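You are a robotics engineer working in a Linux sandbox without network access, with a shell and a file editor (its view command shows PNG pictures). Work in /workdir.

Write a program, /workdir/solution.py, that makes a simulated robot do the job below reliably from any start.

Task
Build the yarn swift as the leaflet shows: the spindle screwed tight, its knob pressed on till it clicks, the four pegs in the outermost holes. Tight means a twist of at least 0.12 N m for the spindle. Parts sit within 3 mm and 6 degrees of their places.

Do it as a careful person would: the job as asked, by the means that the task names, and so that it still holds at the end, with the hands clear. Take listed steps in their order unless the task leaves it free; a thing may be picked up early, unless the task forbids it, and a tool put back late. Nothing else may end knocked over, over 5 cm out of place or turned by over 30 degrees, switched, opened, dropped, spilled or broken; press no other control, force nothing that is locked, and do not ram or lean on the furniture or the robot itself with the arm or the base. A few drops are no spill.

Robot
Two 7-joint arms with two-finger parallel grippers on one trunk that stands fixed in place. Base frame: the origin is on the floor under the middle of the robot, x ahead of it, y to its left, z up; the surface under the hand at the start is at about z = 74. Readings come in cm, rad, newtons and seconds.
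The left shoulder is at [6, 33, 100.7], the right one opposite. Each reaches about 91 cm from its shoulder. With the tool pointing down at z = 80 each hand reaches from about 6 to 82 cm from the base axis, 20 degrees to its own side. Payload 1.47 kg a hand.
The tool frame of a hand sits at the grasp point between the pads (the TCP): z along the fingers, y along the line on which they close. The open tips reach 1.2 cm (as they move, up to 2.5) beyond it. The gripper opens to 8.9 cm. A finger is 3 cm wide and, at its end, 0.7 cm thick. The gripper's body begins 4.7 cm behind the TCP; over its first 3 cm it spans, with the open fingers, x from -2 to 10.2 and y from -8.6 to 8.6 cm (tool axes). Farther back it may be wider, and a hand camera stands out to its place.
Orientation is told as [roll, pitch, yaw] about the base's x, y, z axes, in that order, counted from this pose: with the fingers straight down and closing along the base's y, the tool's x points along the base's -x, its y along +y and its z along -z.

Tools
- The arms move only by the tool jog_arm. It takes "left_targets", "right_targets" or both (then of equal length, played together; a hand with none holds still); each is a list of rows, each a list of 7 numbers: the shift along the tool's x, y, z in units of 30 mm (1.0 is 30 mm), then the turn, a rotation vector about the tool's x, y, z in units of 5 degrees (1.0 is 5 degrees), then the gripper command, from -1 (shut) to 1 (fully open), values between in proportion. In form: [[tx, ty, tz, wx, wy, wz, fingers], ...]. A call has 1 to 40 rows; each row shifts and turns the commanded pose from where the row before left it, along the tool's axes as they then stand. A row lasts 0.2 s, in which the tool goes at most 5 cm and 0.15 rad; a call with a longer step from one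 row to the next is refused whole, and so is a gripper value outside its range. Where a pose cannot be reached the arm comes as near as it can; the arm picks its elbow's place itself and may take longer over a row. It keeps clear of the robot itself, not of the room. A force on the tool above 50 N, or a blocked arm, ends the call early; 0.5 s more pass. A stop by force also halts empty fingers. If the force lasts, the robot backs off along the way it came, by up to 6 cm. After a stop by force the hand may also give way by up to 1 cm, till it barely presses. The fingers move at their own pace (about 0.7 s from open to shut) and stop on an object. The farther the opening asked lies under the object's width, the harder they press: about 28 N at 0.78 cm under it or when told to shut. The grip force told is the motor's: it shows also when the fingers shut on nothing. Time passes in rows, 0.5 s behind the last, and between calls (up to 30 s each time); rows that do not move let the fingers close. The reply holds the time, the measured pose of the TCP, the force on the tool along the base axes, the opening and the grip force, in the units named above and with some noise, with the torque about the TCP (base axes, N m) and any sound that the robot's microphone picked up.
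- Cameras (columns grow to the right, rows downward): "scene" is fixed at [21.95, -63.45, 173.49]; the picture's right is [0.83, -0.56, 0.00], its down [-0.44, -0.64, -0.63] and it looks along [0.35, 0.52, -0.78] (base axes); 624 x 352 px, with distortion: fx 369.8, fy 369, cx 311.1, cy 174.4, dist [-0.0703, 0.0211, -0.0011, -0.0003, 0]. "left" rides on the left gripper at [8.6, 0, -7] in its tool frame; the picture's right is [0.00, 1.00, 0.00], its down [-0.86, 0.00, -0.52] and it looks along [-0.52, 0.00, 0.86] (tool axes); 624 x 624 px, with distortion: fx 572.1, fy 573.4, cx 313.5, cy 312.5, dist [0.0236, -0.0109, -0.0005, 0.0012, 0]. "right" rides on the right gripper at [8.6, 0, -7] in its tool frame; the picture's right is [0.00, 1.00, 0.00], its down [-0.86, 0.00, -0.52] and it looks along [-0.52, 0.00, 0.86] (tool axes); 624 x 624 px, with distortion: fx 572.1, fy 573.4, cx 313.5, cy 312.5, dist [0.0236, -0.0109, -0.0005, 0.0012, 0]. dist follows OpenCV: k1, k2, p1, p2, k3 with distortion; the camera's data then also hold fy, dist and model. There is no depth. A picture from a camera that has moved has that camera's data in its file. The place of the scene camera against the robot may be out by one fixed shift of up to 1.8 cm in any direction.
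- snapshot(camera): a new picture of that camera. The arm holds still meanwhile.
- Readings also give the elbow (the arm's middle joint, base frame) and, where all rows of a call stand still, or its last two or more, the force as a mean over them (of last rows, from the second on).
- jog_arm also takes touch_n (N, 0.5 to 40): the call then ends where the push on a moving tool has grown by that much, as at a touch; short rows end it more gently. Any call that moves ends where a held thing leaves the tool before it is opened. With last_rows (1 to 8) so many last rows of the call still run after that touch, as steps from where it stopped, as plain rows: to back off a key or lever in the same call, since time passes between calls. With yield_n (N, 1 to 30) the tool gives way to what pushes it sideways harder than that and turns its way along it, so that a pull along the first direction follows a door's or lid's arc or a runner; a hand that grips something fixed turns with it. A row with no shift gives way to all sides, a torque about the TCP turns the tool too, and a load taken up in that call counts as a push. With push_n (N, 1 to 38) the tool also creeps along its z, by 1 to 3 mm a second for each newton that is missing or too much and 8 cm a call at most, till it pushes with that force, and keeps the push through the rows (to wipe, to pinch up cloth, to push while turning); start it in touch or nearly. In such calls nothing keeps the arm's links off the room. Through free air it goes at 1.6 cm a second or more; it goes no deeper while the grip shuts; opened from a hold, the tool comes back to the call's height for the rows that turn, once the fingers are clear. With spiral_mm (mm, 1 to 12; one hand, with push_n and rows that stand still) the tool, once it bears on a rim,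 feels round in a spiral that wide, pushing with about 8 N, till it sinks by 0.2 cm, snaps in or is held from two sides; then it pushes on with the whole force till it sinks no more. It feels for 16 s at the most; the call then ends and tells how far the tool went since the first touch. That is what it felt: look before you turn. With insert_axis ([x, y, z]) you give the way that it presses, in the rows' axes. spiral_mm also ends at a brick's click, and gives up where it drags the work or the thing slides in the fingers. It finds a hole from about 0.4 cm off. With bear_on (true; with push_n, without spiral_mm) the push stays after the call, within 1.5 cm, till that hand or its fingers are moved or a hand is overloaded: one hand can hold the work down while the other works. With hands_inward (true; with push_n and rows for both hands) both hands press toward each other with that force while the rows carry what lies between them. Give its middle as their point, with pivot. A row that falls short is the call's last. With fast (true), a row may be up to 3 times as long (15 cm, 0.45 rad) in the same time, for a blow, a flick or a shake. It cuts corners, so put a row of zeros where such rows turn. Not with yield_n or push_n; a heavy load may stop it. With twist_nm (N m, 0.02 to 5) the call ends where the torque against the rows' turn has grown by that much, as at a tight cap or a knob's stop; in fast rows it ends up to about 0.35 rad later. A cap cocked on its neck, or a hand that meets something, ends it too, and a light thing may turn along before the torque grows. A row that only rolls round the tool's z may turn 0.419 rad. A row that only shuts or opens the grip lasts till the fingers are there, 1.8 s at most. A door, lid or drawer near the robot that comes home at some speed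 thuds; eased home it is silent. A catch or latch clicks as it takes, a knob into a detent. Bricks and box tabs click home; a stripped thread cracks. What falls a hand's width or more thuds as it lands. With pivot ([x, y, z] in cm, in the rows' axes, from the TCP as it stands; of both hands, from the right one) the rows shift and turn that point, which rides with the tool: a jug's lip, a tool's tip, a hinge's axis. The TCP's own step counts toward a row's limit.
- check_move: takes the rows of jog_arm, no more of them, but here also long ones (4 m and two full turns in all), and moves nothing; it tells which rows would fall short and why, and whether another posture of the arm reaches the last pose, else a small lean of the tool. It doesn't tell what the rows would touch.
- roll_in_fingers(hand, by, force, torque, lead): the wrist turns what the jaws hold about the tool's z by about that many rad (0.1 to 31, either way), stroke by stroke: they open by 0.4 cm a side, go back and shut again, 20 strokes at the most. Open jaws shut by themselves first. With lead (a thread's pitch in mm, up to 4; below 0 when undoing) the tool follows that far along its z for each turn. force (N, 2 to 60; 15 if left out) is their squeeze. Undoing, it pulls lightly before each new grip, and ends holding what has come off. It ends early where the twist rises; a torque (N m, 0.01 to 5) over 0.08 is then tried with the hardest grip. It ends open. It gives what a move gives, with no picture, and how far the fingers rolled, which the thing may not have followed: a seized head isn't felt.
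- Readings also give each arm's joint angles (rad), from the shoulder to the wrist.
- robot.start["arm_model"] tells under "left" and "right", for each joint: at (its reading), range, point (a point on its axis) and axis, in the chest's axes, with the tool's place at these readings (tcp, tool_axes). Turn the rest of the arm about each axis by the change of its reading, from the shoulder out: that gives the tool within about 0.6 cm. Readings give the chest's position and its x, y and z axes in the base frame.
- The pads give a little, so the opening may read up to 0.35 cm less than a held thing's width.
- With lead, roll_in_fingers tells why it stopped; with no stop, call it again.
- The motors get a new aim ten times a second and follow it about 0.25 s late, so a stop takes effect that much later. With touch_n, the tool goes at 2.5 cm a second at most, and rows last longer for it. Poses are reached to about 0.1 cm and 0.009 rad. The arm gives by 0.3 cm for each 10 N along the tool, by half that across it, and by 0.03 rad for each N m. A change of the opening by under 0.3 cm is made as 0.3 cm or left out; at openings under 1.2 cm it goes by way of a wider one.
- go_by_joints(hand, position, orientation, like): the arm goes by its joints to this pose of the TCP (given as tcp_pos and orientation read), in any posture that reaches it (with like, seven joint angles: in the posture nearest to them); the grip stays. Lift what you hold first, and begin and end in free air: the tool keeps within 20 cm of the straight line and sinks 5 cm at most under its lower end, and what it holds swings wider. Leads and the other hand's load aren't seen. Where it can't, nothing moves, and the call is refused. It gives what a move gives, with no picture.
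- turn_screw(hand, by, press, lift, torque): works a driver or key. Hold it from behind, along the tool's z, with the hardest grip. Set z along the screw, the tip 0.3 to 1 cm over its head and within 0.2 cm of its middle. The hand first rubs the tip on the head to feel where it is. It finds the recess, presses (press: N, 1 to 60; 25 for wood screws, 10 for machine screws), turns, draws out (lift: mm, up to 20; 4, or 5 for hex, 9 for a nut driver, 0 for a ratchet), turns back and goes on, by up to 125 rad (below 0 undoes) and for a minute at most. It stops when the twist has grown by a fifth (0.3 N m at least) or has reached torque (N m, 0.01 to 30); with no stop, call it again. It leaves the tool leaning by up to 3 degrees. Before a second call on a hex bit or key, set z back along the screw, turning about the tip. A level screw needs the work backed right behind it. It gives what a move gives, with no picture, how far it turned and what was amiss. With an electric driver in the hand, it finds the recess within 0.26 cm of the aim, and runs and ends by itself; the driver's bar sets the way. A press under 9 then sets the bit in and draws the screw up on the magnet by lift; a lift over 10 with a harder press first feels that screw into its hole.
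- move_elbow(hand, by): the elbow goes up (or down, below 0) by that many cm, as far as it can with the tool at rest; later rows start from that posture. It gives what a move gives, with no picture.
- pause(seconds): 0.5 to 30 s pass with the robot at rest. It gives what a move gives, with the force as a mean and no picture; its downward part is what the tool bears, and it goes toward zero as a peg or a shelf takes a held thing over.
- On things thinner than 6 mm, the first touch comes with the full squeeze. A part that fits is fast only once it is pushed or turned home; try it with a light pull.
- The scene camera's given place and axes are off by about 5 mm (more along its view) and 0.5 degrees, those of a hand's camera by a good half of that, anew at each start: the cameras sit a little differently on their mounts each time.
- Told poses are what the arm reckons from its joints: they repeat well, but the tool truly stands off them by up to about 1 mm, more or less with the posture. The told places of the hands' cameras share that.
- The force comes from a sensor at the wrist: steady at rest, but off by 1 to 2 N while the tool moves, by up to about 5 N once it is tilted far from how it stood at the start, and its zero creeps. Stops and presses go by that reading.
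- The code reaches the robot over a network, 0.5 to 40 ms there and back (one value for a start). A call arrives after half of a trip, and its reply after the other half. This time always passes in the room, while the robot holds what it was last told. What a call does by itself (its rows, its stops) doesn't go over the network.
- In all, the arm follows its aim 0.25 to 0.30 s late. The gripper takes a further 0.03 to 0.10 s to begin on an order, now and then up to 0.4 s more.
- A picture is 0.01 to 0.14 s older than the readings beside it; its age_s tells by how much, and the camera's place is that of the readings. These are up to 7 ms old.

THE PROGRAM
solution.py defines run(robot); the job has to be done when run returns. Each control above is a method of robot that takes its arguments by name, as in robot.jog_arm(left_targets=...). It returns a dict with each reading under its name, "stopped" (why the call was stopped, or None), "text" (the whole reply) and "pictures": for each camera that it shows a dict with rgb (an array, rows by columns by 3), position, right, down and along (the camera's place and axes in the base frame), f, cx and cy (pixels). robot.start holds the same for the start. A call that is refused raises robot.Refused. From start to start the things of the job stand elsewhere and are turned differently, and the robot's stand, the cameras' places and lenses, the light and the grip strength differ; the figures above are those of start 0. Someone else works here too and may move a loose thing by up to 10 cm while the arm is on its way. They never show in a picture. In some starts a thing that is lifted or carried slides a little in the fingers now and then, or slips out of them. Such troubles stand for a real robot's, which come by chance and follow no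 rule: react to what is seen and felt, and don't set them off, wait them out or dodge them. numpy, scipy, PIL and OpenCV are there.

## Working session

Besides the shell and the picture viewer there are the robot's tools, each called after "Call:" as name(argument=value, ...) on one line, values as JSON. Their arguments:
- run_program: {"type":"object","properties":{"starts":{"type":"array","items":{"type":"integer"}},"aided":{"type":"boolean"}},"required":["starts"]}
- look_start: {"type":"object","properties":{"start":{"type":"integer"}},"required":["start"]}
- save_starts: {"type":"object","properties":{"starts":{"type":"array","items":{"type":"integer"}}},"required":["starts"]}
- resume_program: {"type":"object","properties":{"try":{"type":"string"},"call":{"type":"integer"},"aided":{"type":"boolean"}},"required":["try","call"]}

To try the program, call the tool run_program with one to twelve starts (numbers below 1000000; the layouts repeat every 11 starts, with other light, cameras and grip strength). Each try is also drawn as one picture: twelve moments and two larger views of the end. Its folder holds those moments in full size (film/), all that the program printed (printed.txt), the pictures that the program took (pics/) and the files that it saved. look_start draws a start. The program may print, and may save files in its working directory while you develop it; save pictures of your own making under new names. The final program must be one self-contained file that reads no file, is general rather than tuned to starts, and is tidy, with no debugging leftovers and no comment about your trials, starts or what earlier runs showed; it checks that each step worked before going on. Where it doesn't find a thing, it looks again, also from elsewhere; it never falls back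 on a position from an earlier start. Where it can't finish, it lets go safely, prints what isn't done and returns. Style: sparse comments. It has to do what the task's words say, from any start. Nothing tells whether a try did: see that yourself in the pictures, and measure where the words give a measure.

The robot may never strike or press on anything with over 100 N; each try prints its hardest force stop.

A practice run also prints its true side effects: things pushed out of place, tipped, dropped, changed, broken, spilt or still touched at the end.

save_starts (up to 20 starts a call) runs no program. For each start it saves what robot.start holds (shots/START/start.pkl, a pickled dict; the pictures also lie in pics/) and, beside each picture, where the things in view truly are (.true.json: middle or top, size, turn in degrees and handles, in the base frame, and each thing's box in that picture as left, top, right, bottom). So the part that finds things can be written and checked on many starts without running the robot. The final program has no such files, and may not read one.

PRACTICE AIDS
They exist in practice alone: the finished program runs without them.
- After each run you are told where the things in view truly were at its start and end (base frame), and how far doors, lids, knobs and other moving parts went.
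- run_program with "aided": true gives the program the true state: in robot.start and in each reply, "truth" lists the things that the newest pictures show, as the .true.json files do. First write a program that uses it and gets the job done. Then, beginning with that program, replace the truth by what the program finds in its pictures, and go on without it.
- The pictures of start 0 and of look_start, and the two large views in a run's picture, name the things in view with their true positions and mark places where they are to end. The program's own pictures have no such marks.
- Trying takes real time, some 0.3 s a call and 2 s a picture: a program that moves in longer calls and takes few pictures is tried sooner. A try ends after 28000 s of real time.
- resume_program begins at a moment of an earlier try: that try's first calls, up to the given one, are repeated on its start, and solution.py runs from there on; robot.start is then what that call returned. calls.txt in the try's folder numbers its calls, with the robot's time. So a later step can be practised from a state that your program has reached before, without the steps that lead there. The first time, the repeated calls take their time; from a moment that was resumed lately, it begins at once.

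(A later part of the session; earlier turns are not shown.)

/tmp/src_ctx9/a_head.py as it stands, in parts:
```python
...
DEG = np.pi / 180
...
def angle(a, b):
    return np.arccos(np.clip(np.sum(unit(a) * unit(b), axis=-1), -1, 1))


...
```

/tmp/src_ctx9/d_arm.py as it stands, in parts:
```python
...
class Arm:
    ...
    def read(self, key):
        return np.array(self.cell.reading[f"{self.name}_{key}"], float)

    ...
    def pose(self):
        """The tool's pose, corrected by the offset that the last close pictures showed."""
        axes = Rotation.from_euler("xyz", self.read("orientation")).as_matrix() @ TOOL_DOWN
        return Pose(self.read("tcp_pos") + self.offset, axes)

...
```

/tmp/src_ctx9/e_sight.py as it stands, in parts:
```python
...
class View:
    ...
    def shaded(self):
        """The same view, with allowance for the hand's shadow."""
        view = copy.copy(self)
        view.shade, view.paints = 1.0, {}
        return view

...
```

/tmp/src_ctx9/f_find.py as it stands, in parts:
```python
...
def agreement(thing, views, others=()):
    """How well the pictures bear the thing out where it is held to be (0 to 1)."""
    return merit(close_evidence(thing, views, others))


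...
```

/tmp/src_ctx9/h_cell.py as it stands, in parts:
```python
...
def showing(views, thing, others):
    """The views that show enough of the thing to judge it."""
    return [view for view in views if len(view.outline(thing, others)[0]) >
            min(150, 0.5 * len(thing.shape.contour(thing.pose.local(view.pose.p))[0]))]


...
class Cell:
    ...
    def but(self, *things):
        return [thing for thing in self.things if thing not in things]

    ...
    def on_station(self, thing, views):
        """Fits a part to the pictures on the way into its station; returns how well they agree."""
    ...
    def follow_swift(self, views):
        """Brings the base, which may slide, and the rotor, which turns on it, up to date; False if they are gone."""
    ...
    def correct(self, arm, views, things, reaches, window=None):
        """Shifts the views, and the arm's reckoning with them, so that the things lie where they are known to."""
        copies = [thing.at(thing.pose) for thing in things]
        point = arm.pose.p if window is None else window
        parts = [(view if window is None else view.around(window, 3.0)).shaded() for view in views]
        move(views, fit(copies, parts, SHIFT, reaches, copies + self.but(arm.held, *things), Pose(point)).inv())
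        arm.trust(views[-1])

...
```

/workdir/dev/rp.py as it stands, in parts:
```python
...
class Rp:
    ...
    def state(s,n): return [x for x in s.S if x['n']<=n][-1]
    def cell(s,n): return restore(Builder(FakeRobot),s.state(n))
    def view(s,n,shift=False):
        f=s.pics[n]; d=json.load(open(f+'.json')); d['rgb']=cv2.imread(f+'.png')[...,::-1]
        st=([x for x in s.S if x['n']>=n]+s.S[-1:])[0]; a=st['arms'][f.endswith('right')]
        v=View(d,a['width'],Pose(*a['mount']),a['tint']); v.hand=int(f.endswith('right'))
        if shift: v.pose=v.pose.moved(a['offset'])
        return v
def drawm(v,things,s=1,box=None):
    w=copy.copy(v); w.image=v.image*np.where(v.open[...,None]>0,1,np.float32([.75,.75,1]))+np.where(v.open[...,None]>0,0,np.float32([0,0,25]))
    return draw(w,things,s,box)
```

Call:
run_program(starts=[47,48,49,50,51,52,53,54,55,56,57], aided=true)

```text
start 47: the program ran to its end; ended at 1459 s after 688 calls; force stops 0; side effects: none; picture: runs/030_start47/film.png
truly, at the start (base frame, cm): cross foot middle [62.5, 35.0, 76.1], turned -90.0 degrees; glide washer middle [66.9, -13.9, 75.7], turned 107.0 degrees; blue swift arm middle [52.5, 29.5, 75.8], turned -90.0 degrees; white swift arm middle [43.3, -14.3, 75.6], turned 34.0 degrees; hub disc middle [81.1, -20.9, 75.3], turned 108.0 degrees; skein peg middle [80.3, -8.7, 79.7], turned -96.0 degrees; skein peg middle [70.3, -23.8, 79.7], turned 68.0 degrees; skein peg middle [68.0, -30.0, 76.0], turned -89.0 degrees; skein peg middle [79.3, -29.1, 79.7], turned -177.0 degrees; crank pin middle [67.4, 47.6, 78.0], turned 19.0 degrees; crank grip middle [75.2, 38.0, 76.7], turned 2.0 degrees; spindle middle [76.7, 4.3, 76.1], turned 47.0 degrees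; spindle knob middle [68.6, -36.7, 75.2], turned 128.0 degrees; swift foot middle [65.0, 7.0, 76.1], turned -90.0 degrees; swift work board middle [65.0, 7.0, 75.4], turned -90.0 degrees
truly, at the end (base frame, cm): cross foot middle [64.8, 7.6, 76.1], turned -179.0 degrees; blue swift arm middle [64.8, 7.6, 80.2], turned -45.0 degrees; white swift arm middle [64.8, 7.6, 80.2], turned -136.0 degrees; hub disc middle [64.8, 7.6, 81.5], turned -177.0 degrees; skein peg middle [75.9, 18.4, 84.3], turned -64.0 degrees; skein peg middle [53.6, -3.2, 84.3], turned 101.0 degrees; skein peg middle [53.7, 18.4, 84.3], turned -172.0 degrees; skein peg middle [75.8, -3.3, 84.3], turned -137.0 degrees; crank pin middle [60.5, 3.3, 82.6], turned -31.0 degrees; crank grip middle [60.5, 3.3, 83.7], turned -100.0 degrees; spindle knob middle [64.8, 7.6, 83.2], turned -79.0 degrees
Trying again: the spindle left the fingers.
Trying again: dropped on purpose.
Trying again: the knob left the fingers.
Trying again: dropped on purpose.
The yarn swift is built.
calls 688 real 2367 cpu 207

start 48: the program ran to its end; ended at 1175 s after 578 calls; force stops 0; side effects: none; picture: runs/030_start48/film.png
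truly, at the start (base frame, cm): cross foot middle [62.5, 30.0, 76.1], turned -90.0 degrees; glide washer middle [69.9, -18.3, 75.3], turned -22.0 degrees; blue swift arm middle [52.5, 24.5, 75.8], turned -90.0 degrees; white swift arm middle [43.2, -21.9, 75.4], turned 71.0 degrees; hub disc middle [81.2, -31.9, 75.3], turned 7.0 degrees; skein peg middle [70.6, -9.6, 79.7], turned -134.0 degrees; skein peg middle [64.5, -24.1, 80.3], turned 148.0 degrees; skein peg middle [82.6, -25.9, 78.8], turned -44.0 degrees; skein peg middle [75.6, -39.5, 78.8], turned 20.0 degrees; crank pin middle [68.0, 28.5, 78.0], turned 124.0 degrees; crank grip middle [78.8, 27.5, 76.7], turned -41.0 degrees; spindle middle [77.5, -0.1, 76.2], turned 144.0 degrees; spindle knob middle [68.7, -28.5, 76.1], turned -86.0 degrees; swift foot middle [65.0, 2.0, 76.1], turned -90.0 degrees; swift work board middle [65.0, 2.0, 75.4], turned -90.0 degrees
truly, at the end (base frame, cm): cross foot middle [64.8, 2.1, 76.1], turned 0.0 degrees; blue swift arm middle [64.8, 2.0, 80.2], turned -45.0 degrees; white swift arm middle [64.8, 2.0, 80.2], turned -137.0 degrees; hub disc middle [64.8, 2.0, 81.5], turned 29.0 degrees; skein peg middle [76.2, 12.6, 84.3], turned 18.0 degrees; skein peg middle [53.5, -8.6, 84.3], turned 148.0 degrees; skein peg middle [54.0, 13.1, 84.3], turned 2.0 degrees; skein peg middle [75.7, -9.1, 84.3], turned 60.0 degrees; crank pin middle [60.4, -2.1, 82.6], turned 116.0 degrees; crank grip middle [60.4, -2.2, 83.7], turned -24.0 degrees; spindle knob middle [64.8, 2.1, 83.2], turned -137.0 degrees
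Trying again: dropped on purpose.
Trying again: dropped on purpose.
The yarn swift is built.
calls 578 real 1940 cpu 114

start 49: the program ran to its end; ended at 1293 s after 633 calls; force stops 0; side effects: none; picture: runs/030_start49/film.png
truly, at the start (base frame, cm): cross foot middle [62.5, 40.0, 76.1], turned -90.0 degrees; glide washer middle [71.0, 7.9, 75.3], turned -9.0 degrees; blue swift arm middle [52.5, 34.5, 75.8], turned -90.0 degrees; white swift arm middle [49.2, -12.8, 75.8], turned -114.0 degrees; hub disc middle [65.4, -12.6, 75.6], turned -35.0 degrees; skein peg middle [78.0, 19.6, 79.7], turned 52.0 degrees; skein peg middle [60.6, -28.7, 79.7], turned 124.0 degrees; skein peg middle [79.9, -19.4, 79.7], turned 180.0 degrees; skein peg middle [77.5, -34.2, 75.1], turned 11.0 degrees; crank pin middle [81.0, 52.0, 78.0], turned -172.0 degrees; crank grip middle [68.6, 49.8, 76.7], turned -146.0 degrees; spindle middle [71.7, 20.1, 76.1], turned -21.0 degrees; spindle knob middle [70.2, -22.6, 76.1], turned -60.0 degrees
truly, at the end (base frame, cm): cross foot middle [64.7, 12.1, 76.1], turned 180.0 degrees; blue swift arm middle [64.7, 12.1, 80.2], turned 135.0 degrees; white swift arm middle [64.7, 12.1, 80.2], turned -134.0 degrees; hub disc middle [64.7, 12.1, 81.5], turned -62.0 degrees; skein peg middle [75.5, 23.2, 84.3], turned 63.0 degrees; skein peg middle [54.0, 0.9, 84.3], turned 159.0 degrees; skein peg middle [75.6, 1.0, 84.3], turned 168.0 degrees; skein peg middle [53.8, 23.1, 84.3], turned 179.0 degrees; crank pin middle [60.5, 7.7, 82.6], turned 122.0 degrees; crank grip middle [60.6, 7.7, 83.7], turned 150.0 degrees; spindle knob middle [64.7, 12.1, 83.2], turned -30.0 degrees
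Trying again: dropped on purpose.
Trying again: dropped on purpose.
The yarn swift is built.
calls 633 real 2152 cpu 140

start 50: the program ran to its end; ended at 1487 s after 745 calls; force stops 0; side effects: none; picture: runs/030_start50/film.png
truly, at the start (base frame, cm): cross foot middle [62.5, 25.0, 76.1], turned -90.0 degrees; glide washer middle [72.6, 4.0, 75.3], turned 91.0 degrees; blue swift arm middle [52.5, 19.5, 75.8], turned -90.0 degrees; white swift arm middle [57.2, -42.4, 75.8], turned -95.0 degrees; hub disc middle [70.6, -28.0, 75.3], turned -9.0 degrees; skein peg middle [74.3, -3.1, 79.7], turned 101.0 degrees; skein peg middle [64.8, -23.3, 76.2], turned -13.0 degrees; skein peg middle [81.6, -27.3, 79.7], turned 1.0 degrees; skein peg middle [82.6, -43.4, 78.8], turned -15.0 degrees; crank pin middle [73.0, 40.3, 77.1], turned -8.0 degrees; crank grip middle [66.7, 27.7, 76.7], turned -175.0 degrees; spindle middle [72.6, -9.5, 76.1], turned -64.0 degrees; spindle knob middle [66.9, -42.2, 76.1], turned 17.0 degrees; swift foot middle [65.0, -3.0, 76.1], turned -90.0 degrees; swift work board middle [65.0, -3.0, 75.4], turned -90.0 degrees
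truly, at the end (base frame, cm): cross foot middle [64.9, -3.0, 76.1], turned 180.0 degrees; blue swift arm middle [64.9, -2.9, 80.2], turned 135.0 degrees; white swift arm middle [64.9, -2.9, 80.2], turned -134.0 degrees; hub disc middle [64.9, -2.9, 81.5], turned 41.0 degrees; skein peg middle [54.1, -14.0, 84.3], turned -95.0 degrees; skein peg middle [54.1, 8.1, 84.3], turned -122.0 degrees; skein peg middle [75.8, 8.1, 84.3], turned 70.0 degrees; skein peg middle [75.8, -14.0, 84.3], turned 29.0 degrees; crank grip middle [60.8, -7.2, 83.7], turned 141.0 degrees; spindle knob middle [65.0, -3.0, 83.2], turned 66.0 degrees
Trying again: the blue arm left the fingers.
Trying again: dropped on purpose.
Trying again: dropped on purpose.
The yarn swift is built.
calls 745 real 2400 cpu 160

start 51: the program ran to its end; ended at 985 s after 489 calls; force stops 0; side effects: none; picture: runs/030_start51/film.png
truly, at the start (base frame, cm): cross foot middle [66.6, 53.2, 76.0], turned -137.0 degrees; blue swift arm middle [52.5, 34.5, 75.8], turned -90.0 degrees; white swift arm middle [52.5, -10.5, 75.8], turned -90.0 degrees; hub disc middle [81.9, -25.3, 75.3], turned 146.0 degrees; skein peg middle [73.6, -2.2, 79.7], turned -179.0 degrees; skein peg middle [60.9, -19.1, 79.7], turned 11.0 degrees; skein peg middle [81.4, -18.1, 79.7], turned 100.0 degrees; skein peg middle [71.4, -16.3, 79.7], turned -10.0 degrees; crank pin middle [67.4, 36.0, 78.0], turned 155.0 degrees; crank grip middle [72.1, 37.3, 76.7], turned -74.0 degrees; spindle middle [69.8, 29.5, 76.2], turned -97.0 degrees; spindle knob middle [63.8, -27.6, 76.1], turned -7.0 degrees
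truly, at the end (base frame, cm): cross foot middle [64.8, 12.0, 76.1], turned -178.0 degrees; blue swift arm middle [64.8, 12.0, 80.2], turned 136.0 degrees; white swift arm middle [64.8, 11.9, 80.2], turned -133.0 degrees; hub disc middle [64.8, 12.0, 81.5], turned 166.0 degrees; skein peg middle [75.3, 23.4, 84.3], turned -179.0 degrees; skein peg middle [54.3, 0.5, 84.3], turned 65.0 degrees; skein peg middle [53.6, 22.7, 84.3], turned 139.0 degrees; skein peg middle [76.1, 1.3, 84.3], turned 0.0 degrees; crank pin middle [60.7, 7.5, 82.6], turned 151.0 degrees; crank grip middle [60.6, 7.6, 83.7], turned -92.0 degrees; spindle knob middle [64.8, 12.0, 83.2], turned 11.0 degrees
Trying again: dropped on purpose.
Trying again: dropped on purpose.
The yarn swift is built.
calls 489 real 1747 cpu 115

start 52: the program ran to its end; ended at 1394 s after 670 calls; force stops 0; side effects: none; picture: runs/030_start52/film.png
truly, at the start (base frame, cm): cross foot middle [62.5, 40.0, 76.1], turned -90.0 degrees; glide washer middle [72.3, 6.4, 75.3], turned -111.0 degrees; blue swift arm middle [52.5, 34.5, 75.8], turned -90.0 degrees; white swift arm middle [48.4, -12.2, 75.8], turned 94.0 degrees; hub disc middle [80.7, -25.0, 75.3], turned 133.0 degrees; skein peg middle [69.1, -1.7, 77.0], turned -10.0 degrees; skein peg middle [70.6, -14.9, 79.7], turned -85.0 degrees; skein peg middle [83.0, -18.3, 78.8], turned -52.0 degrees; skein peg middle [71.2, -23.0, 79.7], turned 120.0 degrees; crank pin middle [69.7, 52.3, 78.0], turned 108.0 degrees; crank grip middle [70.4, 44.0, 76.7], turned -47.0 degrees; spindle middle [71.7, 29.1, 76.1], turned -133.0 degrees; spindle knob middle [79.2, -12.1, 76.1], turned 137.0 degrees; swift foot middle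 [65.0, 12.0, 76.1], turned -90.0 degrees
truly, at the end (base frame, cm): cross foot middle [65.0, 12.1, 76.1], turned -179.0 degrees; blue swift arm middle [65.0, 12.0, 80.2], turned 135.0 degrees; white swift arm middle [65.0, 12.0, 80.2], turned -136.0 degrees; hub disc middle [65.0, 12.0, 81.5], turned 161.0 degrees; skein peg middle [53.8, 1.3, 84.3], turned -150.0 degrees; skein peg middle [76.2, 22.8, 84.3], turned -60.0 degrees; skein peg middle [75.9, 1.1, 84.3], turned -111.0 degrees; skein peg middle [54.0, 23.0, 84.3], turned -176.0 degrees; crank pin middle [60.6, 7.8, 82.6], turned 108.0 degrees; crank grip middle [60.7, 7.8, 83.7], turned -63.0 degrees; spindle knob middle [65.0, 12.0, 83.2], turned -177.0 degrees
Trying again: dropped on purpose.
Trying again: dropped on purpose.
The yarn swift is built.
calls 670 real 2377 cpu 173

start 53: the program ran to its end; ended at 1000 s after 491 calls; force stops 0; side effects: none; picture: runs/030_start53/film.png
truly, at the start (base frame, cm): cross foot middle [62.5, 25.0, 76.1], turned -90.0 degrees; glide washer middle [69.0, -20.5, 75.3], turned 114.0 degrees; blue swift arm middle [52.5, 19.5, 75.8], turned -90.0 degrees; white swift arm middle [48.4, -28.5, 75.8], turned -56.0 degrees; hub disc middle [82.3, -30.6, 75.2], turned -140.0 degrees; skein peg middle [75.2, 3.9, 79.7], turned 154.0 degrees; skein peg middle [62.0, -34.1, 79.7], turned -82.0 degrees; skein peg middle [79.2, -37.9, 79.7], turned -93.0 degrees; skein peg middle [70.7, -40.6, 79.7], turned -159.0 degrees; crank pin middle [77.3, 35.4, 78.0], turned 174.0 degrees; crank grip middle [68.7, 27.0, 76.7], turned 67.0 degrees; spindle middle [69.5, 12.3, 76.1], turned 106.0 degrees; spindle knob middle [71.3, -27.1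, 76.1], turned 19.0 degrees; swift foot middle [65.0, -3.0, 76.1], turned -90.0 degrees; swift work board middle [65.0, -3.0, 75.4], turned -90.0 degrees
truly, at the end (base frame, cm): cross foot middle [65.0, -3.0, 76.1], turned -1.0 degrees; glide washer middle [65.0, -3.0, 78.9], turned 143.0 degrees; blue swift arm middle [65.0, -3.1, 80.2], turned -44.0 degrees; white swift arm middle [65.0, -3.0, 80.2], turned -134.0 degrees; hub disc middle [65.0, -3.0, 81.5], turned -89.0 degrees; skein peg middle [75.9, 8.0, 84.3], turned 148.0 degrees; skein peg middle [54.1, -14.1, 84.3], turned -54.0 degrees; skein peg middle [76.1, -13.9, 84.3], turned -76.0 degrees; skein peg middle [53.9, 7.7, 84.3], turned -121.0 degrees; crank pin middle [60.8, -7.4, 82.6], turned 112.0 degrees; crank grip middle [60.8, -7.4, 83.7], turned 32.0 degrees; spindle knob middle [65.0, -3.0, 83.2], turned 44.0 degrees
Trying again: dropped on purpose.
Trying again: dropped on purpose.
The yarn swift is built.
calls 491 real 1735 cpu 116

start 54: the program ran to its end; ended at 1168 s after 562 calls; force stops 0; side effects: none; picture: runs/030_start54/film.png
truly, at the start (base frame, cm): cross foot middle [62.5, 35.0, 76.1], turned -90.0 degrees; glide washer middle [78.4, -2.6, 75.3], turned 71.0 degrees; blue swift arm middle [52.5, 29.5, 75.8], turned -90.0 degrees; white swift arm middle [52.5, -15.5, 75.8], turned -90.0 degrees; hub disc middle [65.4, -24.2, 75.3], turned 10.0 degrees; skein peg middle [69.8, -1.7, 79.7], turned -79.0 degrees; skein peg middle [71.7, -33.0, 79.7], turned -27.0 degrees; skein peg middle [70.3, -25.6, 79.7], turned -78.0 degrees; skein peg middle [64.1, -15.8, 79.7], turned -99.0 degrees; crank pin middle [72.1, 36.8, 78.0],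 turned -159.0 degrees; crank grip middle [70.0, 44.6, 76.7], turned 57.0 degrees; spindle middle [77.4, 22.4, 76.2], turned 140.0 degrees; spindle knob middle [68.2, -18.3, 76.1], turned 86.0 degrees; swift foot middle [65.0, 7.0, 76.1], turned -90.0 degrees; swift work board middle [65.0, 7.0, 75.4], turned -90.0 degrees
truly, at the end (base frame, cm): cross foot middle [65.0, 6.9, 76.1], turned 179.0 degrees; blue swift arm middle [65.1, 6.9, 80.2], turned -45.0 degrees; white swift arm middle [65.1, 6.9, 80.2], turned -137.0 degrees; hub disc middle [65.1, 6.9, 81.5], turned 93.0 degrees; skein peg middle [75.9, -4.1, 84.3], turned -144.0 degrees; skein peg middle [54.2, 18.0, 84.3], turned 62.0 degrees; skein peg middle [53.7, -3.6, 84.3], turned -2.0 degrees; skein peg middle [76.4, 17.5, 84.3], turned -63.0 degrees; crank pin middle [60.7, 2.8, 82.6], turned -141.0 degrees; crank grip middle [60.6, 2.9, 83.7], turned 39.0 degrees; spindle knob middle [65.1, 6.9, 83.2], turned 76.0 degrees
Trying again: dropped on purpose.
Trying again: dropped on purpose.
The yarn swift is built.
calls 562 real 1940 cpu 134

start 55: the program ran to its end; ended at 1309 s after 618 calls; force stops 0; side effects: none; picture: runs/030_start55/film.png
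truly, at the start (base frame, cm): cross foot middle [64.6, 30.6, 76.1], turned 80.0 degrees; glide washer middle [62.8, -19.2, 75.8], turned -37.0 degrees; blue swift arm middle [52.5, 19.5, 75.8], turned -90.0 degrees; white swift arm middle [52.0, -23.1, 75.8], turned 72.0 degrees; hub disc middle [68.7, -31.4, 75.3], turned 74.0 degrees; skein peg middle [78.9, -3.6, 79.7], turned -43.0 degrees; skein peg middle [70.0, -25.3, 79.7], turned 75.0 degrees; skein peg middle [79.0, -29.3, 79.7], turned 5.0 degrees; skein peg middle [68.4, -40.6, 79.7], turned -117.0 degrees; crank pin middle [74.4, 36.6, 78.0], turned 73.0 degrees; crank grip middle [78.8, 40.9, 75.8], turned 77.0 degrees; spindle middle [71.0, 9.8, 76.2], turned -13.0 degrees; spindle knob middle [62.5, -48.7, 75.2], turned 168.0 degrees; swift foot middle [65.0, -3.0, 76.1], turned -90.0 degrees; swift work board middle [65.0, -3.0, 75.4], turned -90.0 degrees
truly, at the end (base frame, cm): cross foot middle [65.3, -3.0, 76.1], turned 3.0 degrees; blue swift arm middle [65.3, -3.0, 80.2], turned -42.0 degrees; white swift arm middle [65.3, -3.0, 80.2], turned -134.0 degrees; skein peg middle [76.0, 8.2, 84.3], turned -121.0 degrees; skein peg middle [54.5, -14.1, 84.3], turned 126.0 degrees; skein peg middle [53.8, 7.5, 84.3], turned -50.0 degrees; crank pin middle [61.1, -7.4, 82.6], turned 54.0 degrees; crank grip middle [61.1, -7.4, 83.7], turned 56.0 degrees
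Trying again: dropped on purpose.
Trying again: dropped on purpose.
Stopped: parts keep leaving their places. Not done: peg.
calls 618 real 2069 cpu 134

start 56: the program ran to its end; ended at 1152 s after 578 calls; force stops 0; side effects: none; picture: runs/030_start56/film.png
truly, at the start (base frame, cm): cross foot middle [62.5, 25.0, 76.1], turned -90.0 degrees; glide washer middle [75.1, -9.1, 75.3], turned -67.0 degrees; blue swift arm middle [52.5, 19.5, 75.8], turned -90.0 degrees; white swift arm middle [52.5, -25.5, 75.8], turned -90.0 degrees; hub disc middle [69.8, -34.3, 75.3], turned -147.0 degrees; skein peg middle [70.6, -21.2, 79.7], turned 99.0 degrees; skein peg middle [64.0, -25.3, 76.1], turned -1.0 degrees; skein peg middle [68.0, -26.3, 79.7], turned -89.0 degrees; skein peg middle [68.9, -42.8, 79.7], turned -48.0 degrees; crank pin middle [70.7, 33.8, 78.0], turned -105.0 degrees; crank grip middle [67.2, 28.8, 76.7], turned 107.0 degrees; spindle middle [71.4, 6.6, 76.1], turned -176.0 degrees; spindle knob middle [81.1, -36.8, 76.1], turned -1.0 degrees; swift foot middle [65.0, -3.0, 76.1], turned -90.0 degrees; swift work board middle [65.0, -3.0, 75.4], turned -90.0 degrees
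truly, at the end (base frame, cm): cross foot middle [65.2, -3.1, 76.1], turned 180.0 degrees; glide washer middle [65.2, -3.0, 78.9], turned -87.0 degrees; blue swift arm middle [65.2, -3.0, 80.2], turned -45.0 degrees; white swift arm middle [65.2, -3.0, 80.2], turned -135.0 degrees; hub disc middle [65.2, -3.0, 81.5], turned -83.0 degrees; skein peg middle [54.3, -14.0, 84.3], turned -92.0 degrees; crank pin middle [61.0, -7.3, 82.6], turned -146.0 degrees; crank grip middle [60.9, -7.3, 83.7], turned 69.0 degrees; spindle knob middle [65.2, -3.0, 83.2], turned 30.0 degrees
Trying again: dropped on purpose.
Trying again: dropped on purpose.
The yarn swift is built.
calls 578 real 2030 cpu 132

start 57: the program ran to its end; ended at 1490 s after 687 calls; force stops 0; side effects: none; picture: runs/030_start57/film.png
truly, at the start (base frame, cm): cross foot middle [62.3, 31.7, 76.1], turned 101.0 degrees; glide washer middle [74.4, -11.0, 75.3], turned -132.0 degrees; blue swift arm middle [52.5, 19.5, 75.8], turned -90.0 degrees; white swift arm middle [56.5, -43.9, 75.7], turned 85.0 degrees; hub disc middle [65.4, -41.7, 75.3], turned -39.0 degrees; skein peg middle [65.4, 11.6, 79.7], turned -93.0 degrees; skein peg middle [80.7, -44.8, 78.8], turned -120.0 degrees; skein peg middle [64.4, -36.2, 79.7], turned -141.0 degrees; skein peg middle [87.5, -33.4, 75.1], turned 115.0 degrees; crank pin middle [70.4, 29.2, 78.0], turned -114.0 degrees; crank grip middle [81.2, 25.6, 76.7], turned 38.0 degrees; spindle middle [73.8, 11.8, 76.1], turned -106.0 degrees; spindle knob middle [68.4, -26.3, 76.1], turned -174.0 degrees; swift foot middle [65.0, -3.0, 76.1], turned -90.0 degrees; swift work board middle [65.0, -3.0, 75.4], turned -90.0 degrees
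truly, at the end (base frame, cm): cross foot middle [65.1, -3.3, 76.1], turned -178.0 degrees; blue swift arm middle [65.1, -3.2, 80.2], turned -42.0 degrees; white swift arm middle [65.1, -3.2, 80.2], turned -131.0 degrees; hub disc middle [65.2, -3.2, 81.5], turned 43.0 degrees; skein peg middle [75.3, 8.5, 84.3], turned 37.0 degrees; skein peg middle [55.0, -14.9, 84.3], turned -68.0 degrees; skein peg middle [76.6, -13.7, 84.3], turned -124.0 degrees; skein peg middle [53.7, 7.3, 84.3], turned 106.0 degrees; crank pin middle [61.1, -7.7, 82.6], turned -169.0 degrees; crank grip middle [61.2, -7.7, 83.7], turned -29.0 degrees; spindle knob middle [65.2, -3.2, 83.2], turned -153.0 degrees
Trying again: dropped on purpose.
Trying again: dropped on purpose.
Stopped: parts keep leaving their places. Not done: peg.
calls 687 real 2335 cpu 215
```

```bash
cd /workdir; diff -rq src /tmp/src_ctx9; python3 dev/sum.py 030_start55 030_start57 030_start56 030_start50 | cut -c1-330
```

```text
== 030_start55
 cross_foot#39 spindle#61vtttttttTT washer#169 blue_arm#191 white_arm#215 hub_disc#237 knob#291v! peg#384v/4 peg#452/4 peg#477/4 peg#501/4 crank_pin#525/4 crank_grip#551/4 peg#593 peg#605
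#65 LOSE spindle [70.87 9.91 76.2 ]
#65 FOUND spindle [71.06 10.49 76.22] tilt 103 q0.76
#251 LOSE hub disc [64.06 -9.27 85.82]
#259 FOUND hub disc [60.31 -9.41 75.31] tilt 0 q0.60
#259 SWIVEL blue arm -39.95751130717223
#301 EXAMINED [ 62.42 -48.56 75.21] |err [-0.08 0.14 0.01] tilt 139.0/143
#326 EXAMINED [56.32 -6.12 82.47] |err [0.02 0.08 0.07] tilt 79.0/84
#350 LOSE knob [42.47 -2.88 75.51]
#350 FOUND knob [42.04 -3.74 75.14] tilt 0 q0.80
#357 EXAMINED [42. -3.77 75.15] |err [-0.1 0.03 -0.05] tilt 0.0/0
#399 LOSE peg [73.03 2.22 87.07]
#407 FOUND peg [77.64 5.83 75.99] tilt 92 q0.77
#430 LOSE peg [42.58 -2.87 75.18]
#430 FOUND peg [42.06 -2.9 75.1 ] tilt 92 q0.79
#577 SWIVEL blue arm 26.950187552637207
#588 trued False foot [65.29 -2.96 74.9 ] -86.7 facing -90.0 rotor -42.2 []
#593 LOSE peg [75.95 8.12 85.07]
#593 trued True foot [65.29 -2.87 74.9 ] -87.3 facing -90.0 rotor -42.5 ['peg']
#601 FOUND peg [76.06 8.28 84.34] tilt 1 q0.72
#605 LOSE peg [75.94 8.12 85.16]
#605 trued True foot [65.28 -2.87 74.9 ] -87.2 facing -90.0 rotor -42.5 ['peg']
#613 FOUND peg [76.06 8.24 84.34] tilt 0 q0.72
#617 LOSE peg [75.93 8.1 85.16]
#617 trued True foot [65.28 -2.88 74.9 ] -87.2 facing -90.0 rotor -42.5 ['peg']
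#618 2069s END pics 149 cpu 134
== 030_start57
 cross_foot#39 spindle#61vtttttttTT washer#170 blue_arm#193 white_arm#215 hub_disc#239 knob#262/3! peg#312/4 peg#357/4 peg#382/4 peg#407v/4 crank_pin#453v/3/4 crank_grip#602/4 peg#644 peg#652 peg#656
#268 EXAMINED [ 68.43 -26.33 76.04] |err [ 0.03 -0.03 -0.06] tilt 0.0/0
#328 LOSE peg [72.96 8.32 88.01]
#335 FOUND peg [68.37 12.28 75.99] tilt 92 q0.83
#467 LOSE crank pin [66.71 -7.44 86.44]
#522 FOUND crank pin [59.41 -8.3 75.66] tilt 97 q0.44
#522 SWIVEL blue arm 39.60494886758133
#534 SWIVEL blue arm 10.652823430957467
#628 SWIVEL blue arm -38.32376992832893
#640 trued False foot [65.17 -3.33 74.9 ] -87.8 facing -90.0 rotor -33.1 []
#644 LOSE peg [73.22 9.84 84.85]
#644 LOSE peg [ 57.23 -16.49 84.71]
#644 trued True foot [65.17 -3.31 74.9 ] -87.9 facing -90.0 rotor -33.0 ['peg', 'peg']
#652 FOUND peg [73.26 9.94 84.34] tilt 0 q0.85
#652 FOUND peg [ 57.12 -16.45 84.38] tilt 0 q0.86
#656 LOSE peg [73.22 9.87 84.66]
#656 trued True foot [65.17 -3.29 74.9 ] -87.9 facing -90.0 rotor -33.0 ['peg']
#664 FOUND peg [73.26 9.96 84.35] tilt 0 q0.82
#668 SWIVEL blue arm -9.955669444288187
#681 trued False foot [65.13 -3.35 74.9 ] -87.8 facing -90.0 rotor -42.7 []
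#686 LOSE peg [75.21 8.29 84.95]
#686 trued True foot [65.17 -3.31 74.9 ] -87.9 facing -90.0 rotor -42.4 ['peg']
#687 2335s END pics 165 cpu 215
== 030_start56
 cross_foot#47 spindle#68vtttttttTT washer#179 blue_arm#200 white_arm#222 hub_disc#244 knob#266/4! peg#314/9 peg#352/7 peg#409/4 peg#433v/4 crank_pin#477/4 crank_grip#545/4
#47 FOUND peg [ 68.08 -26.11 79.69] tilt 0 q0.75
#59 367s   hold cross foot mid [ 0.01 -0.    0.43] origin [-0.1  -0.    0.42] rot [-0.  -5.4 -0.1] q0.60  |err [-0.07 -0.05  0.03] tilt 5.4/4 dyaw 0.4
#89 LOSE spindle [42.51 -2.96 75.25]
#89 FOUND spindle [42.03 -3.07 75.28] tilt 103 q0.79
#272 EXAMINED [ 81.14 -36.62 76.06] |err [ 0.04 0.18 -0.04] tilt 0.0/0
#366 LOSE peg [ 56.9 -11.02 87.24]
#372 FOUND peg [ 57.01 -11.05 85.87] tilt 0 q0.80
#444 1695s   hold peg mid [-0.    0.    0.36] origin [-0.02 -0.    0.33] rot [-0.  -0.4  0. ] q0.80  |err [ 0.05  0.17 -0.11] tilt 0.7/3
#493 TEXT heard: thud
#493 LOSE crank pin [55.86 -8.33 86.59]
#521 FOUND crank pin [55.94 -8.37 78.01] tilt 0 q0.57
#577 trued True foot [65.21 -2.91 74.91] -90.4 facing -89.8 rotor -44.8 []
#578 2030s END pics 129 cpu 132
== 030_start50
 cross_foot#39 peg#39 spindle#83tttttttTT washer#176 blue_arm#195 white_arm#228 hub_disc#249 knob#270! peg#327v/4 peg#400/4 peg#426/4 peg#450v/4 crank_pin#495/7 crank_grip#585/4 peg#614v/4 peg#707/4
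#203 LOSE blue arm [52.57 19.42 80.3 ]
#203 TROUBLE in take : the blue arm left the fingers
#209 FOUND blue arm [52.68 19.68 75.78] tilt 1 q0.66
#240 971s   hold white arm mid [-0.    0.    0.67] origin [-0.07  0.    0.67] rot [-0.  -4.7  0.1] q0.67  |err [ 0.04 -0.25  0.04] tilt 4.7/5 dyaw -0.
#276 EXAMINED [ 66.88 -42.33 76.03] |err [-0.02 -0.13 -0.07] tilt 0.0/0
#307 NOT IN off [ 0.09 -0.21 1.21]
#309 1160s   hold knob mid [ 0.01  0.   -0.16] origin [ 0.01  0.   -0.16] rot [ 0.  0. -0.] q0.75  |err [-0.01 -0.29  0.03] tilt 0.1/3
#341 LOSE peg [70.6 6.55 87.97]
#349 FOUND peg [72.68 12.04 75.97] tilt 92 q0.79
#510 LOSE crank pin [57.19 -9.78 85.48]
#518 FOUND crank pin [57.09 -9.77 84.18] tilt 0 q0.75
#532 TEXT heard: thud stopped in row 6 (right hand): the force on the tool changed by as much as was asked; the commande
#551 NOT IN off [ 0.02 -0.12 1.83]
#555 1830s   hold crank pin mid [0.   0.   0.17] origin [0.03 0.   0.17] rot [ 0.   0.4 -0. ] q0.54  |err [-0.09 -0.24 -0.04] tilt 0.4/2
#614 LOSE peg [76.04 7.71 84.37]
#614 trued True foot [64.97 -3.14 74.9 ] -90.5 facing -90.1 rotor -45.6 ['peg']
#622 FOUND peg [79.3 4.6 75.94] tilt 93 q0.75
#622 SWIVEL blue arm 29.13384350346201
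#693 SWIVEL blue arm -28.192071233065903
#703 trued False foot [64.99 -3.13 74.9 ] -90.6 facing -90.1 rotor -45.6 []
#707 LOSE peg [ 53.88 -14. 84.37]
#707 trued True foot [64.98 -3.17 74.9 ] -90.5 facing -90.1 rotor -45.7 ['peg']
#713 FOUND peg [ 56.26 -34.12 76. ] tilt 92 q0.83
#744 trued True foot [64.97 -3.14 74.9 ] -90.6 facing -90.1 rotor -45.5 []
#745 2400s END pics 164 cpu 160
```

View /workdir/runs/030_start55/film.png

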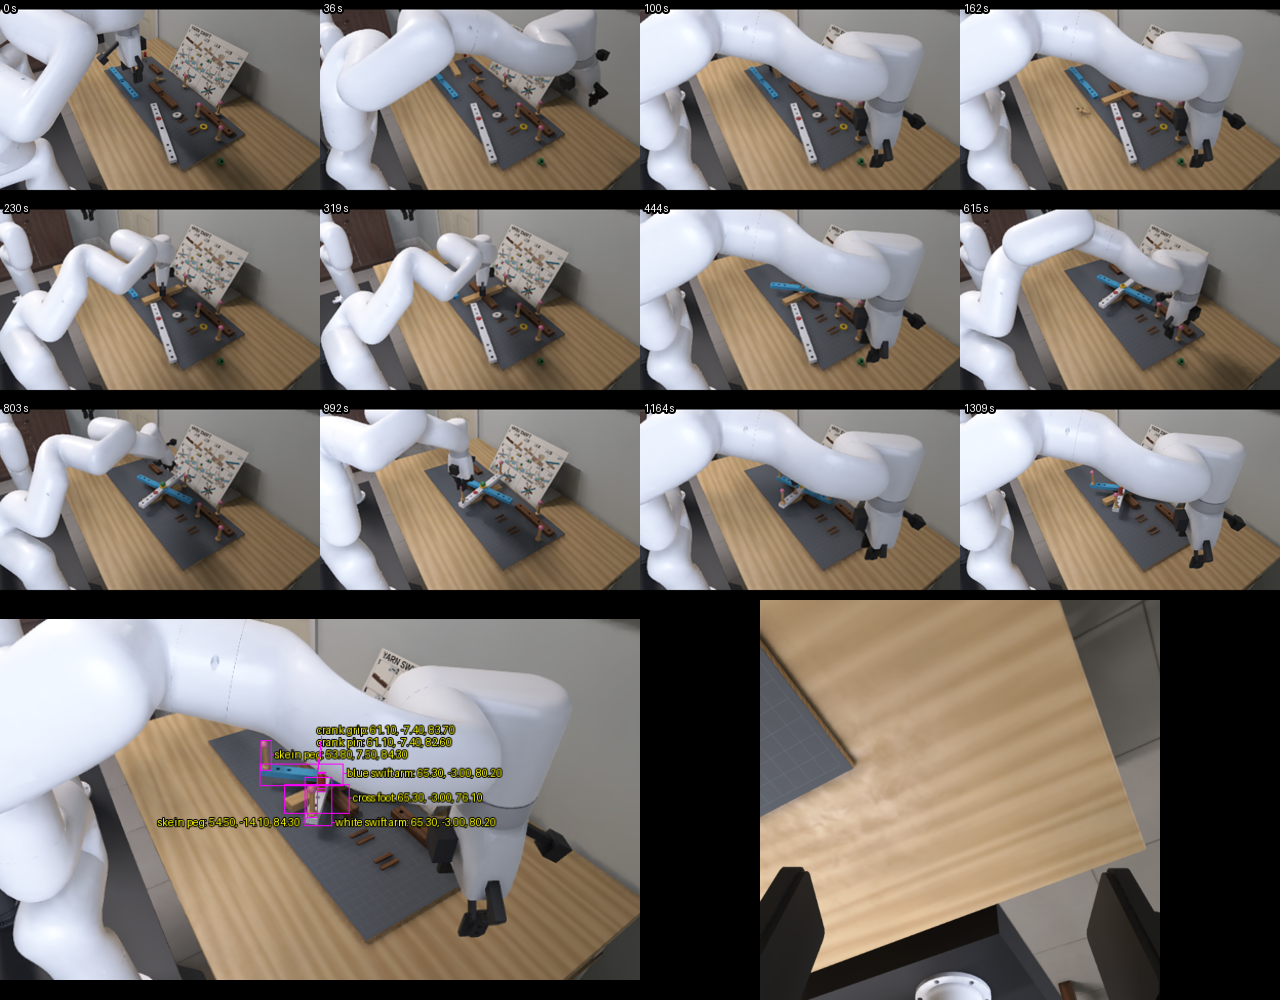

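```bash
cd /workdir; python3 dev/sum.py 030_start47 030_start48 030_start49 030_start51 030_start52 030_start53 030_start54 | cut -c1-300
```

```text
== 030_start47
 cross_foot#39 spindle#39 spindle#118/3tttttttTT washer#219 blue_arm#240s white_arm#261 hub_disc#283 knob#329v! peg#443v/4 peg#488/4 peg#514/4 peg#562/4 crank_pin#591/4 crank_grip#617/4 peg#675
#49 TEXT heard: thud stopped in row 14 (left hand): the held thing left the tool; the commanded pose is now the measure
#49 LOSE spindle [53.83 7.68 87.83]
#49 TROUBLE in glide : the spindle left the fingers
#76 FOUND spindle [ 39.46 -10.52 75.28] tilt 103 q0.51
#298 LOSE hub disc [69.32 2.6 85.02]
#306 FOUND hub disc [69.28 2.63 81.47] tilt 1 q0.80
#336 EXAMINED [ 68.64 -36.71 75.24] |err [ 0.04 -0.01 0.04] tilt 127.0/122
#345 TEXT heard: thud stopped in row 27 (right hand): the held thing left the tool; the commanded pose is now the measur
#345 LOSE knob [68.78 -5.15 88.5 ]
#345 TROUBLE in glide : the knob left the fingers
#353 FOUND knob [69.54 -5.98 76.08] tilt 143 q0.78
#359 EXAMINED [69.53 -6.11 76.1 ] |err [-0.07 -0.01 0. ] tilt 139.0/143
#388 EXAMINED [57.67 1.37 82.41] |err [-0.03 -0.03 0.01] tilt 79.0/83
#409 LOSE knob [42.49 7.08 75.51]
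#409 FOUND knob [42.43 6.94 75.15] tilt 0 q0.80
#415 EXAMINED [42.37 6.88 75.15] |err [-0.03 0.08 -0.05] tilt 0.0/0
#529 LOSE peg [74.09 2.15 88.12]
#537 FOUND peg [74.14 2.2 79.7 ] tilt 0 q0.80
#644 SWIVEL cross foot -5.521710447022641
#644 SWIVEL blue arm 8.305942115666827
#654 trued False foot [64.88 7.48 74.89] -84.6 facing -90.0 rotor -39.5 []
#658 SWIVEL cross foot -5.50837685076337
#670 trued False foot [64.93 7.47 74.89] -89.5 facing -90.0 rotor -44.5 []
#675 LOSE peg [53.91 -3.07 84.75]
#675 trued True foot [64.8 7.66 74.89] -89.3 facing -90.0 rotor -44.5 ['peg']
#682 FOUND peg [53.7 -3.1 84.3] tilt 0 q0.82
#687 trued True foot [64.79 7.67 74.89] -89.4 facing -90.0 rotor -44.5 []
#688 2367s END pics 168 cpu 207
== 030_start48
 cross_foot#39 spindle#39 spindle#105tttttttTT washer#196 blue_arm#215 white_arm#235 hub_disc#258 knob#278! peg#312/4 peg#354/4 peg#377/4 peg#400/4 crank_pin#422/4 crank_grip#468/4 peg#532/4
#59 LOSE spindle [42.42 1.98 75.29]
#59 FOUND spindle [42.64 1.65 75.29] tilt 103 q0.68
#284 EXAMINED [ 68.54 -28.56 76.05] |err [-0.16 -0.06 -0.05] tilt 0.0/0
#325 LOSE peg [76.02 17.34 88.08]
#332 FOUND peg [76.08 17.33 79.69] tilt 0 q0.83
#439 TEXT heard: thud stopped in row 5 (left hand): the force on the tool changed by as much as was asked; the commanded
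#455 NOT IN off [ 0.04 -0.16 1.82]
#482 LOSE crank grip [66.59 -0.77 89.66]
#489 LOSE peg [77.11 11.28 84.36]
#489 FOUND crank grip [66.57 -0.7 82.86] tilt 0 q0.90
#509 FOUND peg [ 79.53 -28.28 76.84] tilt 74 q0.82
#562 SWIVEL blue arm 8.463466052453477
#573 trued False foot [64.65 2.16 74.89] -90.2 facing -90.1 rotor -45.3 []
#577 trued True foot [64.67 2.06 74.89] -90.2 facing -90.1 rotor -45.5 []
#578 1940s END pics 137 cpu 114
== 030_start49
 cross_foot#39 washer#39 spindle#78vtttttttTT washer#181 blue_arm#200 white_arm#218s hub_disc#240 knob#309! peg#375/4 peg#397/8 peg#434v/4 peg#512v/4 crank_pin#560/4 crank_grip#586/4
#257 LOSE hub disc [67.25 8.74 85.8 ]
#285 FOUND hub disc [67.2 8.64 81.47] tilt 180 q0.52
#316 EXAMINED [ 70.14 -22.61 76.05] |err [-0.06 -0.01 -0.05] tilt 0.0/0
#353 NOT IN off [ 0.01 -0.18 1.27]
#448 TEXT heard: thud
#448 LOSE peg [69.06 3.54 88.88]
#456 FOUND peg [71.84 0.26 76. ] tilt 92 q0.81
#456 SWIVEL blue arm 34.30153473900833
#524 1864s   hold peg mid [-0.16 -0.01  0.06] origin [-0.16  0.    0.07] rot [-0.   0.1 -0.1] q0.81  |err [0.01 0.07 0.  ] tilt 0.3/1
#617 SWIVEL blue arm -24.95413694005649
#628 trued False foot [64.62 12.2 74.91] -90.2 facing -90.1 rotor -45.2 []
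#632 trued True foot [64.66 12.14 74.91] -90.1 facing -90.1 rotor -45.3 []
#633 2152s END pics 144 cpu 140
== 030_start51
 cross_foot#39 spindle#62tttttttTT washer#148 blue_arm#169 white_arm#191 hub_disc#209 knob#230/3! peg#278/4 peg#300/4 peg#348/4 peg#372/4 crank_pin#395/4 crank_grip#458/4
#66 LOSE spindle [69.68 29.55 76.19]
#66 FOUND spindle [69.05 29.6 76.21] tilt 103 q0.80
#236 EXAMINED [ 63.75 -27.53 76.05] |err [-0.05 0.07 -0.05] tilt 0.0/0
#316 LOSE peg [57.37 -3.49 87.83]
#324 FOUND peg [57.34 -3.46 79.69] tilt 1 q0.85
#411 LOSE crank pin [57.59 11.1 87.09]
#436 FOUND crank pin [57.61 11.09 80.4 ] tilt 1 q0.68
#488 trued True foot [64.73 12.08 74.9 ] -88.2 facing -89.9 rotor -43.5 []
#489 1747s END pics 118 cpu 115
== 030_start52
 cross_foot#39 spindle#91v/3tttttttTT washer#204 blue_arm#224 white_arm#246 hub_disc#268 knob#291! peg#328/4 peg#353v/4 peg#433/4 peg#457/7 crank_pin#507/4 peg#577/4 crank_grip#605/4 peg#647 peg#657
#78 NOT IN off [ 0.02 -0.18 2.77]
#149 LOSE peg [69.05 -1.71 76.98]
#149 FOUND peg [68.11 -2.3 75.99] tilt 92 q0.58
#299 EXAMINED [ 79.13 -12.17 76.04] |err [-0.07 -0.07 -0.06] tilt 0.0/0
#370 LOSE peg [81.34 1.14 87.99]
#378 FOUND peg [81.31 6.98 75.93] tilt 93 q0.66
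#378 SWIVEL blue arm -17.60659230464405
#468 1772s   hold peg mid [-0.02  0.   -0.37] origin [-0.02 -0.01 -0.37] rot [ 0.1  0.  -0.1] q0.61  |err [-0.08 -0.26  0.19] tilt 0.2/1
#522 LOSE crank pin [58.77 12.33 86.48]
#528 LOSE peg [72.38 -1.67 84.35]
#547 FOUND crank pin [58.6 11.55 81.85] tilt 34 q0.36
#547 FOUND peg [70.23 -1.13 85.06] tilt 27 q0.88
#552 LOSE crank pin [58.6 11.55 81.85]
#552 FOUND crank pin [58.95 12.37 80.37] tilt 0 q0.74
#617 2217s   hold crank grip mid [-0.01 -0.   -0.18] origin [-0.03  0.   -0.18] rot [-0.1 -0.6  0. ] q0.51  |err [ 0.14 -0.06  0.14] tilt 0.7/0
#632 SWIVEL blue arm 16.728152760492225
#643 trued False foot [65.05 11.98 74.88] -89.4 facing -90.0 rotor -44.7 []
#647 LOSE peg [76.13 22.65 84.73]
#647 trued True foot [65.04 11.97 74.88] -89.3 facing -90.0 rotor -44.9 ['peg']
#653 FOUND peg [76.24 22.74 84.44] tilt 0 q0.78
#657 LOSE peg [54.19 1.42 84.86]
#657 trued True foot [65.01 11.97 74.88] -89.3 facing -90.0 rotor -44.9 ['peg']
#664 FOUND peg [54. 1.17 84.33] tilt 0 q0.61
#669 trued True foot [65.02 11.97 74.88] -89.3 facing -90.0 rotor -44.9 []
#670 2377s END pics 156 cpu 173
== 030_start53
 cross_foot#39 spindle#62tttttttTT washer#148 blue_arm#169 white_arm#188 peg#188 hub_disc#228 knob#251/3! peg#296/4 peg#317/4 peg#340/4 peg#364/4 crank_pin#411/4 crank_grip#459/4
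#257 EXAMINED [ 71.38 -27.1 76.05] |err [ 0.08 -0. -0.05] tilt 0.0/0
#379 TEXT heard: thud
#379 LOSE peg [ 75.75 -17.92 88.5 ]
#387 FOUND peg [ 75.91 -17.99 79.7 ] tilt 1 q0.78
#428 LOSE crank pin [66.7 -6.44 86.13]
#435 FOUND crank pin [66.66 -6.37 84.19] tilt 1 q0.77
#490 trued True foot [65.02 -3.03 74.91] -90.6 facing -89.9 rotor -44.4 []
#491 1735s END pics 112 cpu 116
== 030_start54
 cross_foot#39 spindle#63vtttttttTT washer#171 blue_arm#193 peg#193 white_arm#235 hub_disc#255 knob#279! peg#318/4 peg#341v/4 peg#421/4 peg#447/4 crank_pin#472/4 crank_grip#521/4
#67 LOSE spindle [77.54 22.4 76.2 ]
#67 FOUND spindle [77.87 22.85 76.2 ] tilt 103 q0.65
#88 LOSE spindle [42.46 7.21 75.26]
#88 FOUND spindle [42.91 6.56 75.29] tilt 103 q0.74
#99 399s   hold spindle mid [-0.03 -0.    0.17] origin [-0.06  0.    0.21] rot [-0.  -0.8  0. ] q0.66  |err [ 0.01 -0.08 -0.01] tilt 0.7/1
#285 EXAMINED [ 68.05 -18.14 76.05] |err [-0.15 0.16 -0.05] tilt 0.0/0
#356 TEXT heard: thud
#356 LOSE peg [71.62 1.02 87.32]
#364 FOUND peg [76.52 0.88 76. ] tilt 92 q0.86
#364 SWIVEL blue arm -26.951212691771257
#488 TEXT heard: thud
#488 LOSE crank pin [61.62 2.86 85.79]
#495 FOUND crank pin [61.67 2.87 78.01] tilt 0 q0.60
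#547 SWIVEL blue arm 25.82298437783515
#557 trued False foot [65.02 6.89 74.9 ] -90.6 facing -90.2 rotor -45.8 []
#561 trued True foot [64.97 7.06 74.9 ] -90.6 facing -90.2 rotor -45.7 []
#562 1940s END pics 130 cpu 134
```

```bash
cd /workdir; export OMP_NUM_THREADS=1; cat > /tmp/e3.py <<'E'
exec(open('/workdir/dev/rp.py').read())
R=Rp('runs/030_start55'); c=R.cell(593); ns=[n for n in sorted(R.pics) if n<=593][-2:]; print(ns,R.state(593)['tag'])
vs=[R.view(n,True) for n in ns]
c.correct(c.arms[vs[0].hand],vs,c.but(*c.base,*c.rotor),(10,6,4,3)); c.follow_swift(vs); vs=[v.shaded() for v in vs]
for t in c.rotor[2:]:
    b=t.pose; q0=agreement(t,vs,c.things); sh=len(showing(vs,t,c.things)); q=c.on_station(t,vs); print(t.kind,sh,round(q0,2),round(q,2),(t.pose.p-t.station.pose.p).round(2),round(angle(t.pose.axis,Z)/DEG,1)); t.pose=b
cv2.imwrite('/tmp/a.png',np.hstack([drawm(v,c.rotor+c.base) for v in vs]))
E
python3 /tmp/e3.py
```

```text
[591, 593] bring peg
peg 1 0.26 0.79 [-0.26  0.31 -0.01] 0.5
peg 0 0.83 0.84 [ 0.02 -0.03  0.01] 0.2
peg 0 0.75 0.79 [-0.03  0.02 -0.01] 0.7
crank pin 0 0.46 0.66 [-0.02  0.02  0.29] 0.5
crank grip 1 0.64 0.77 [-0.09  0.01  0.06] 1.2
```

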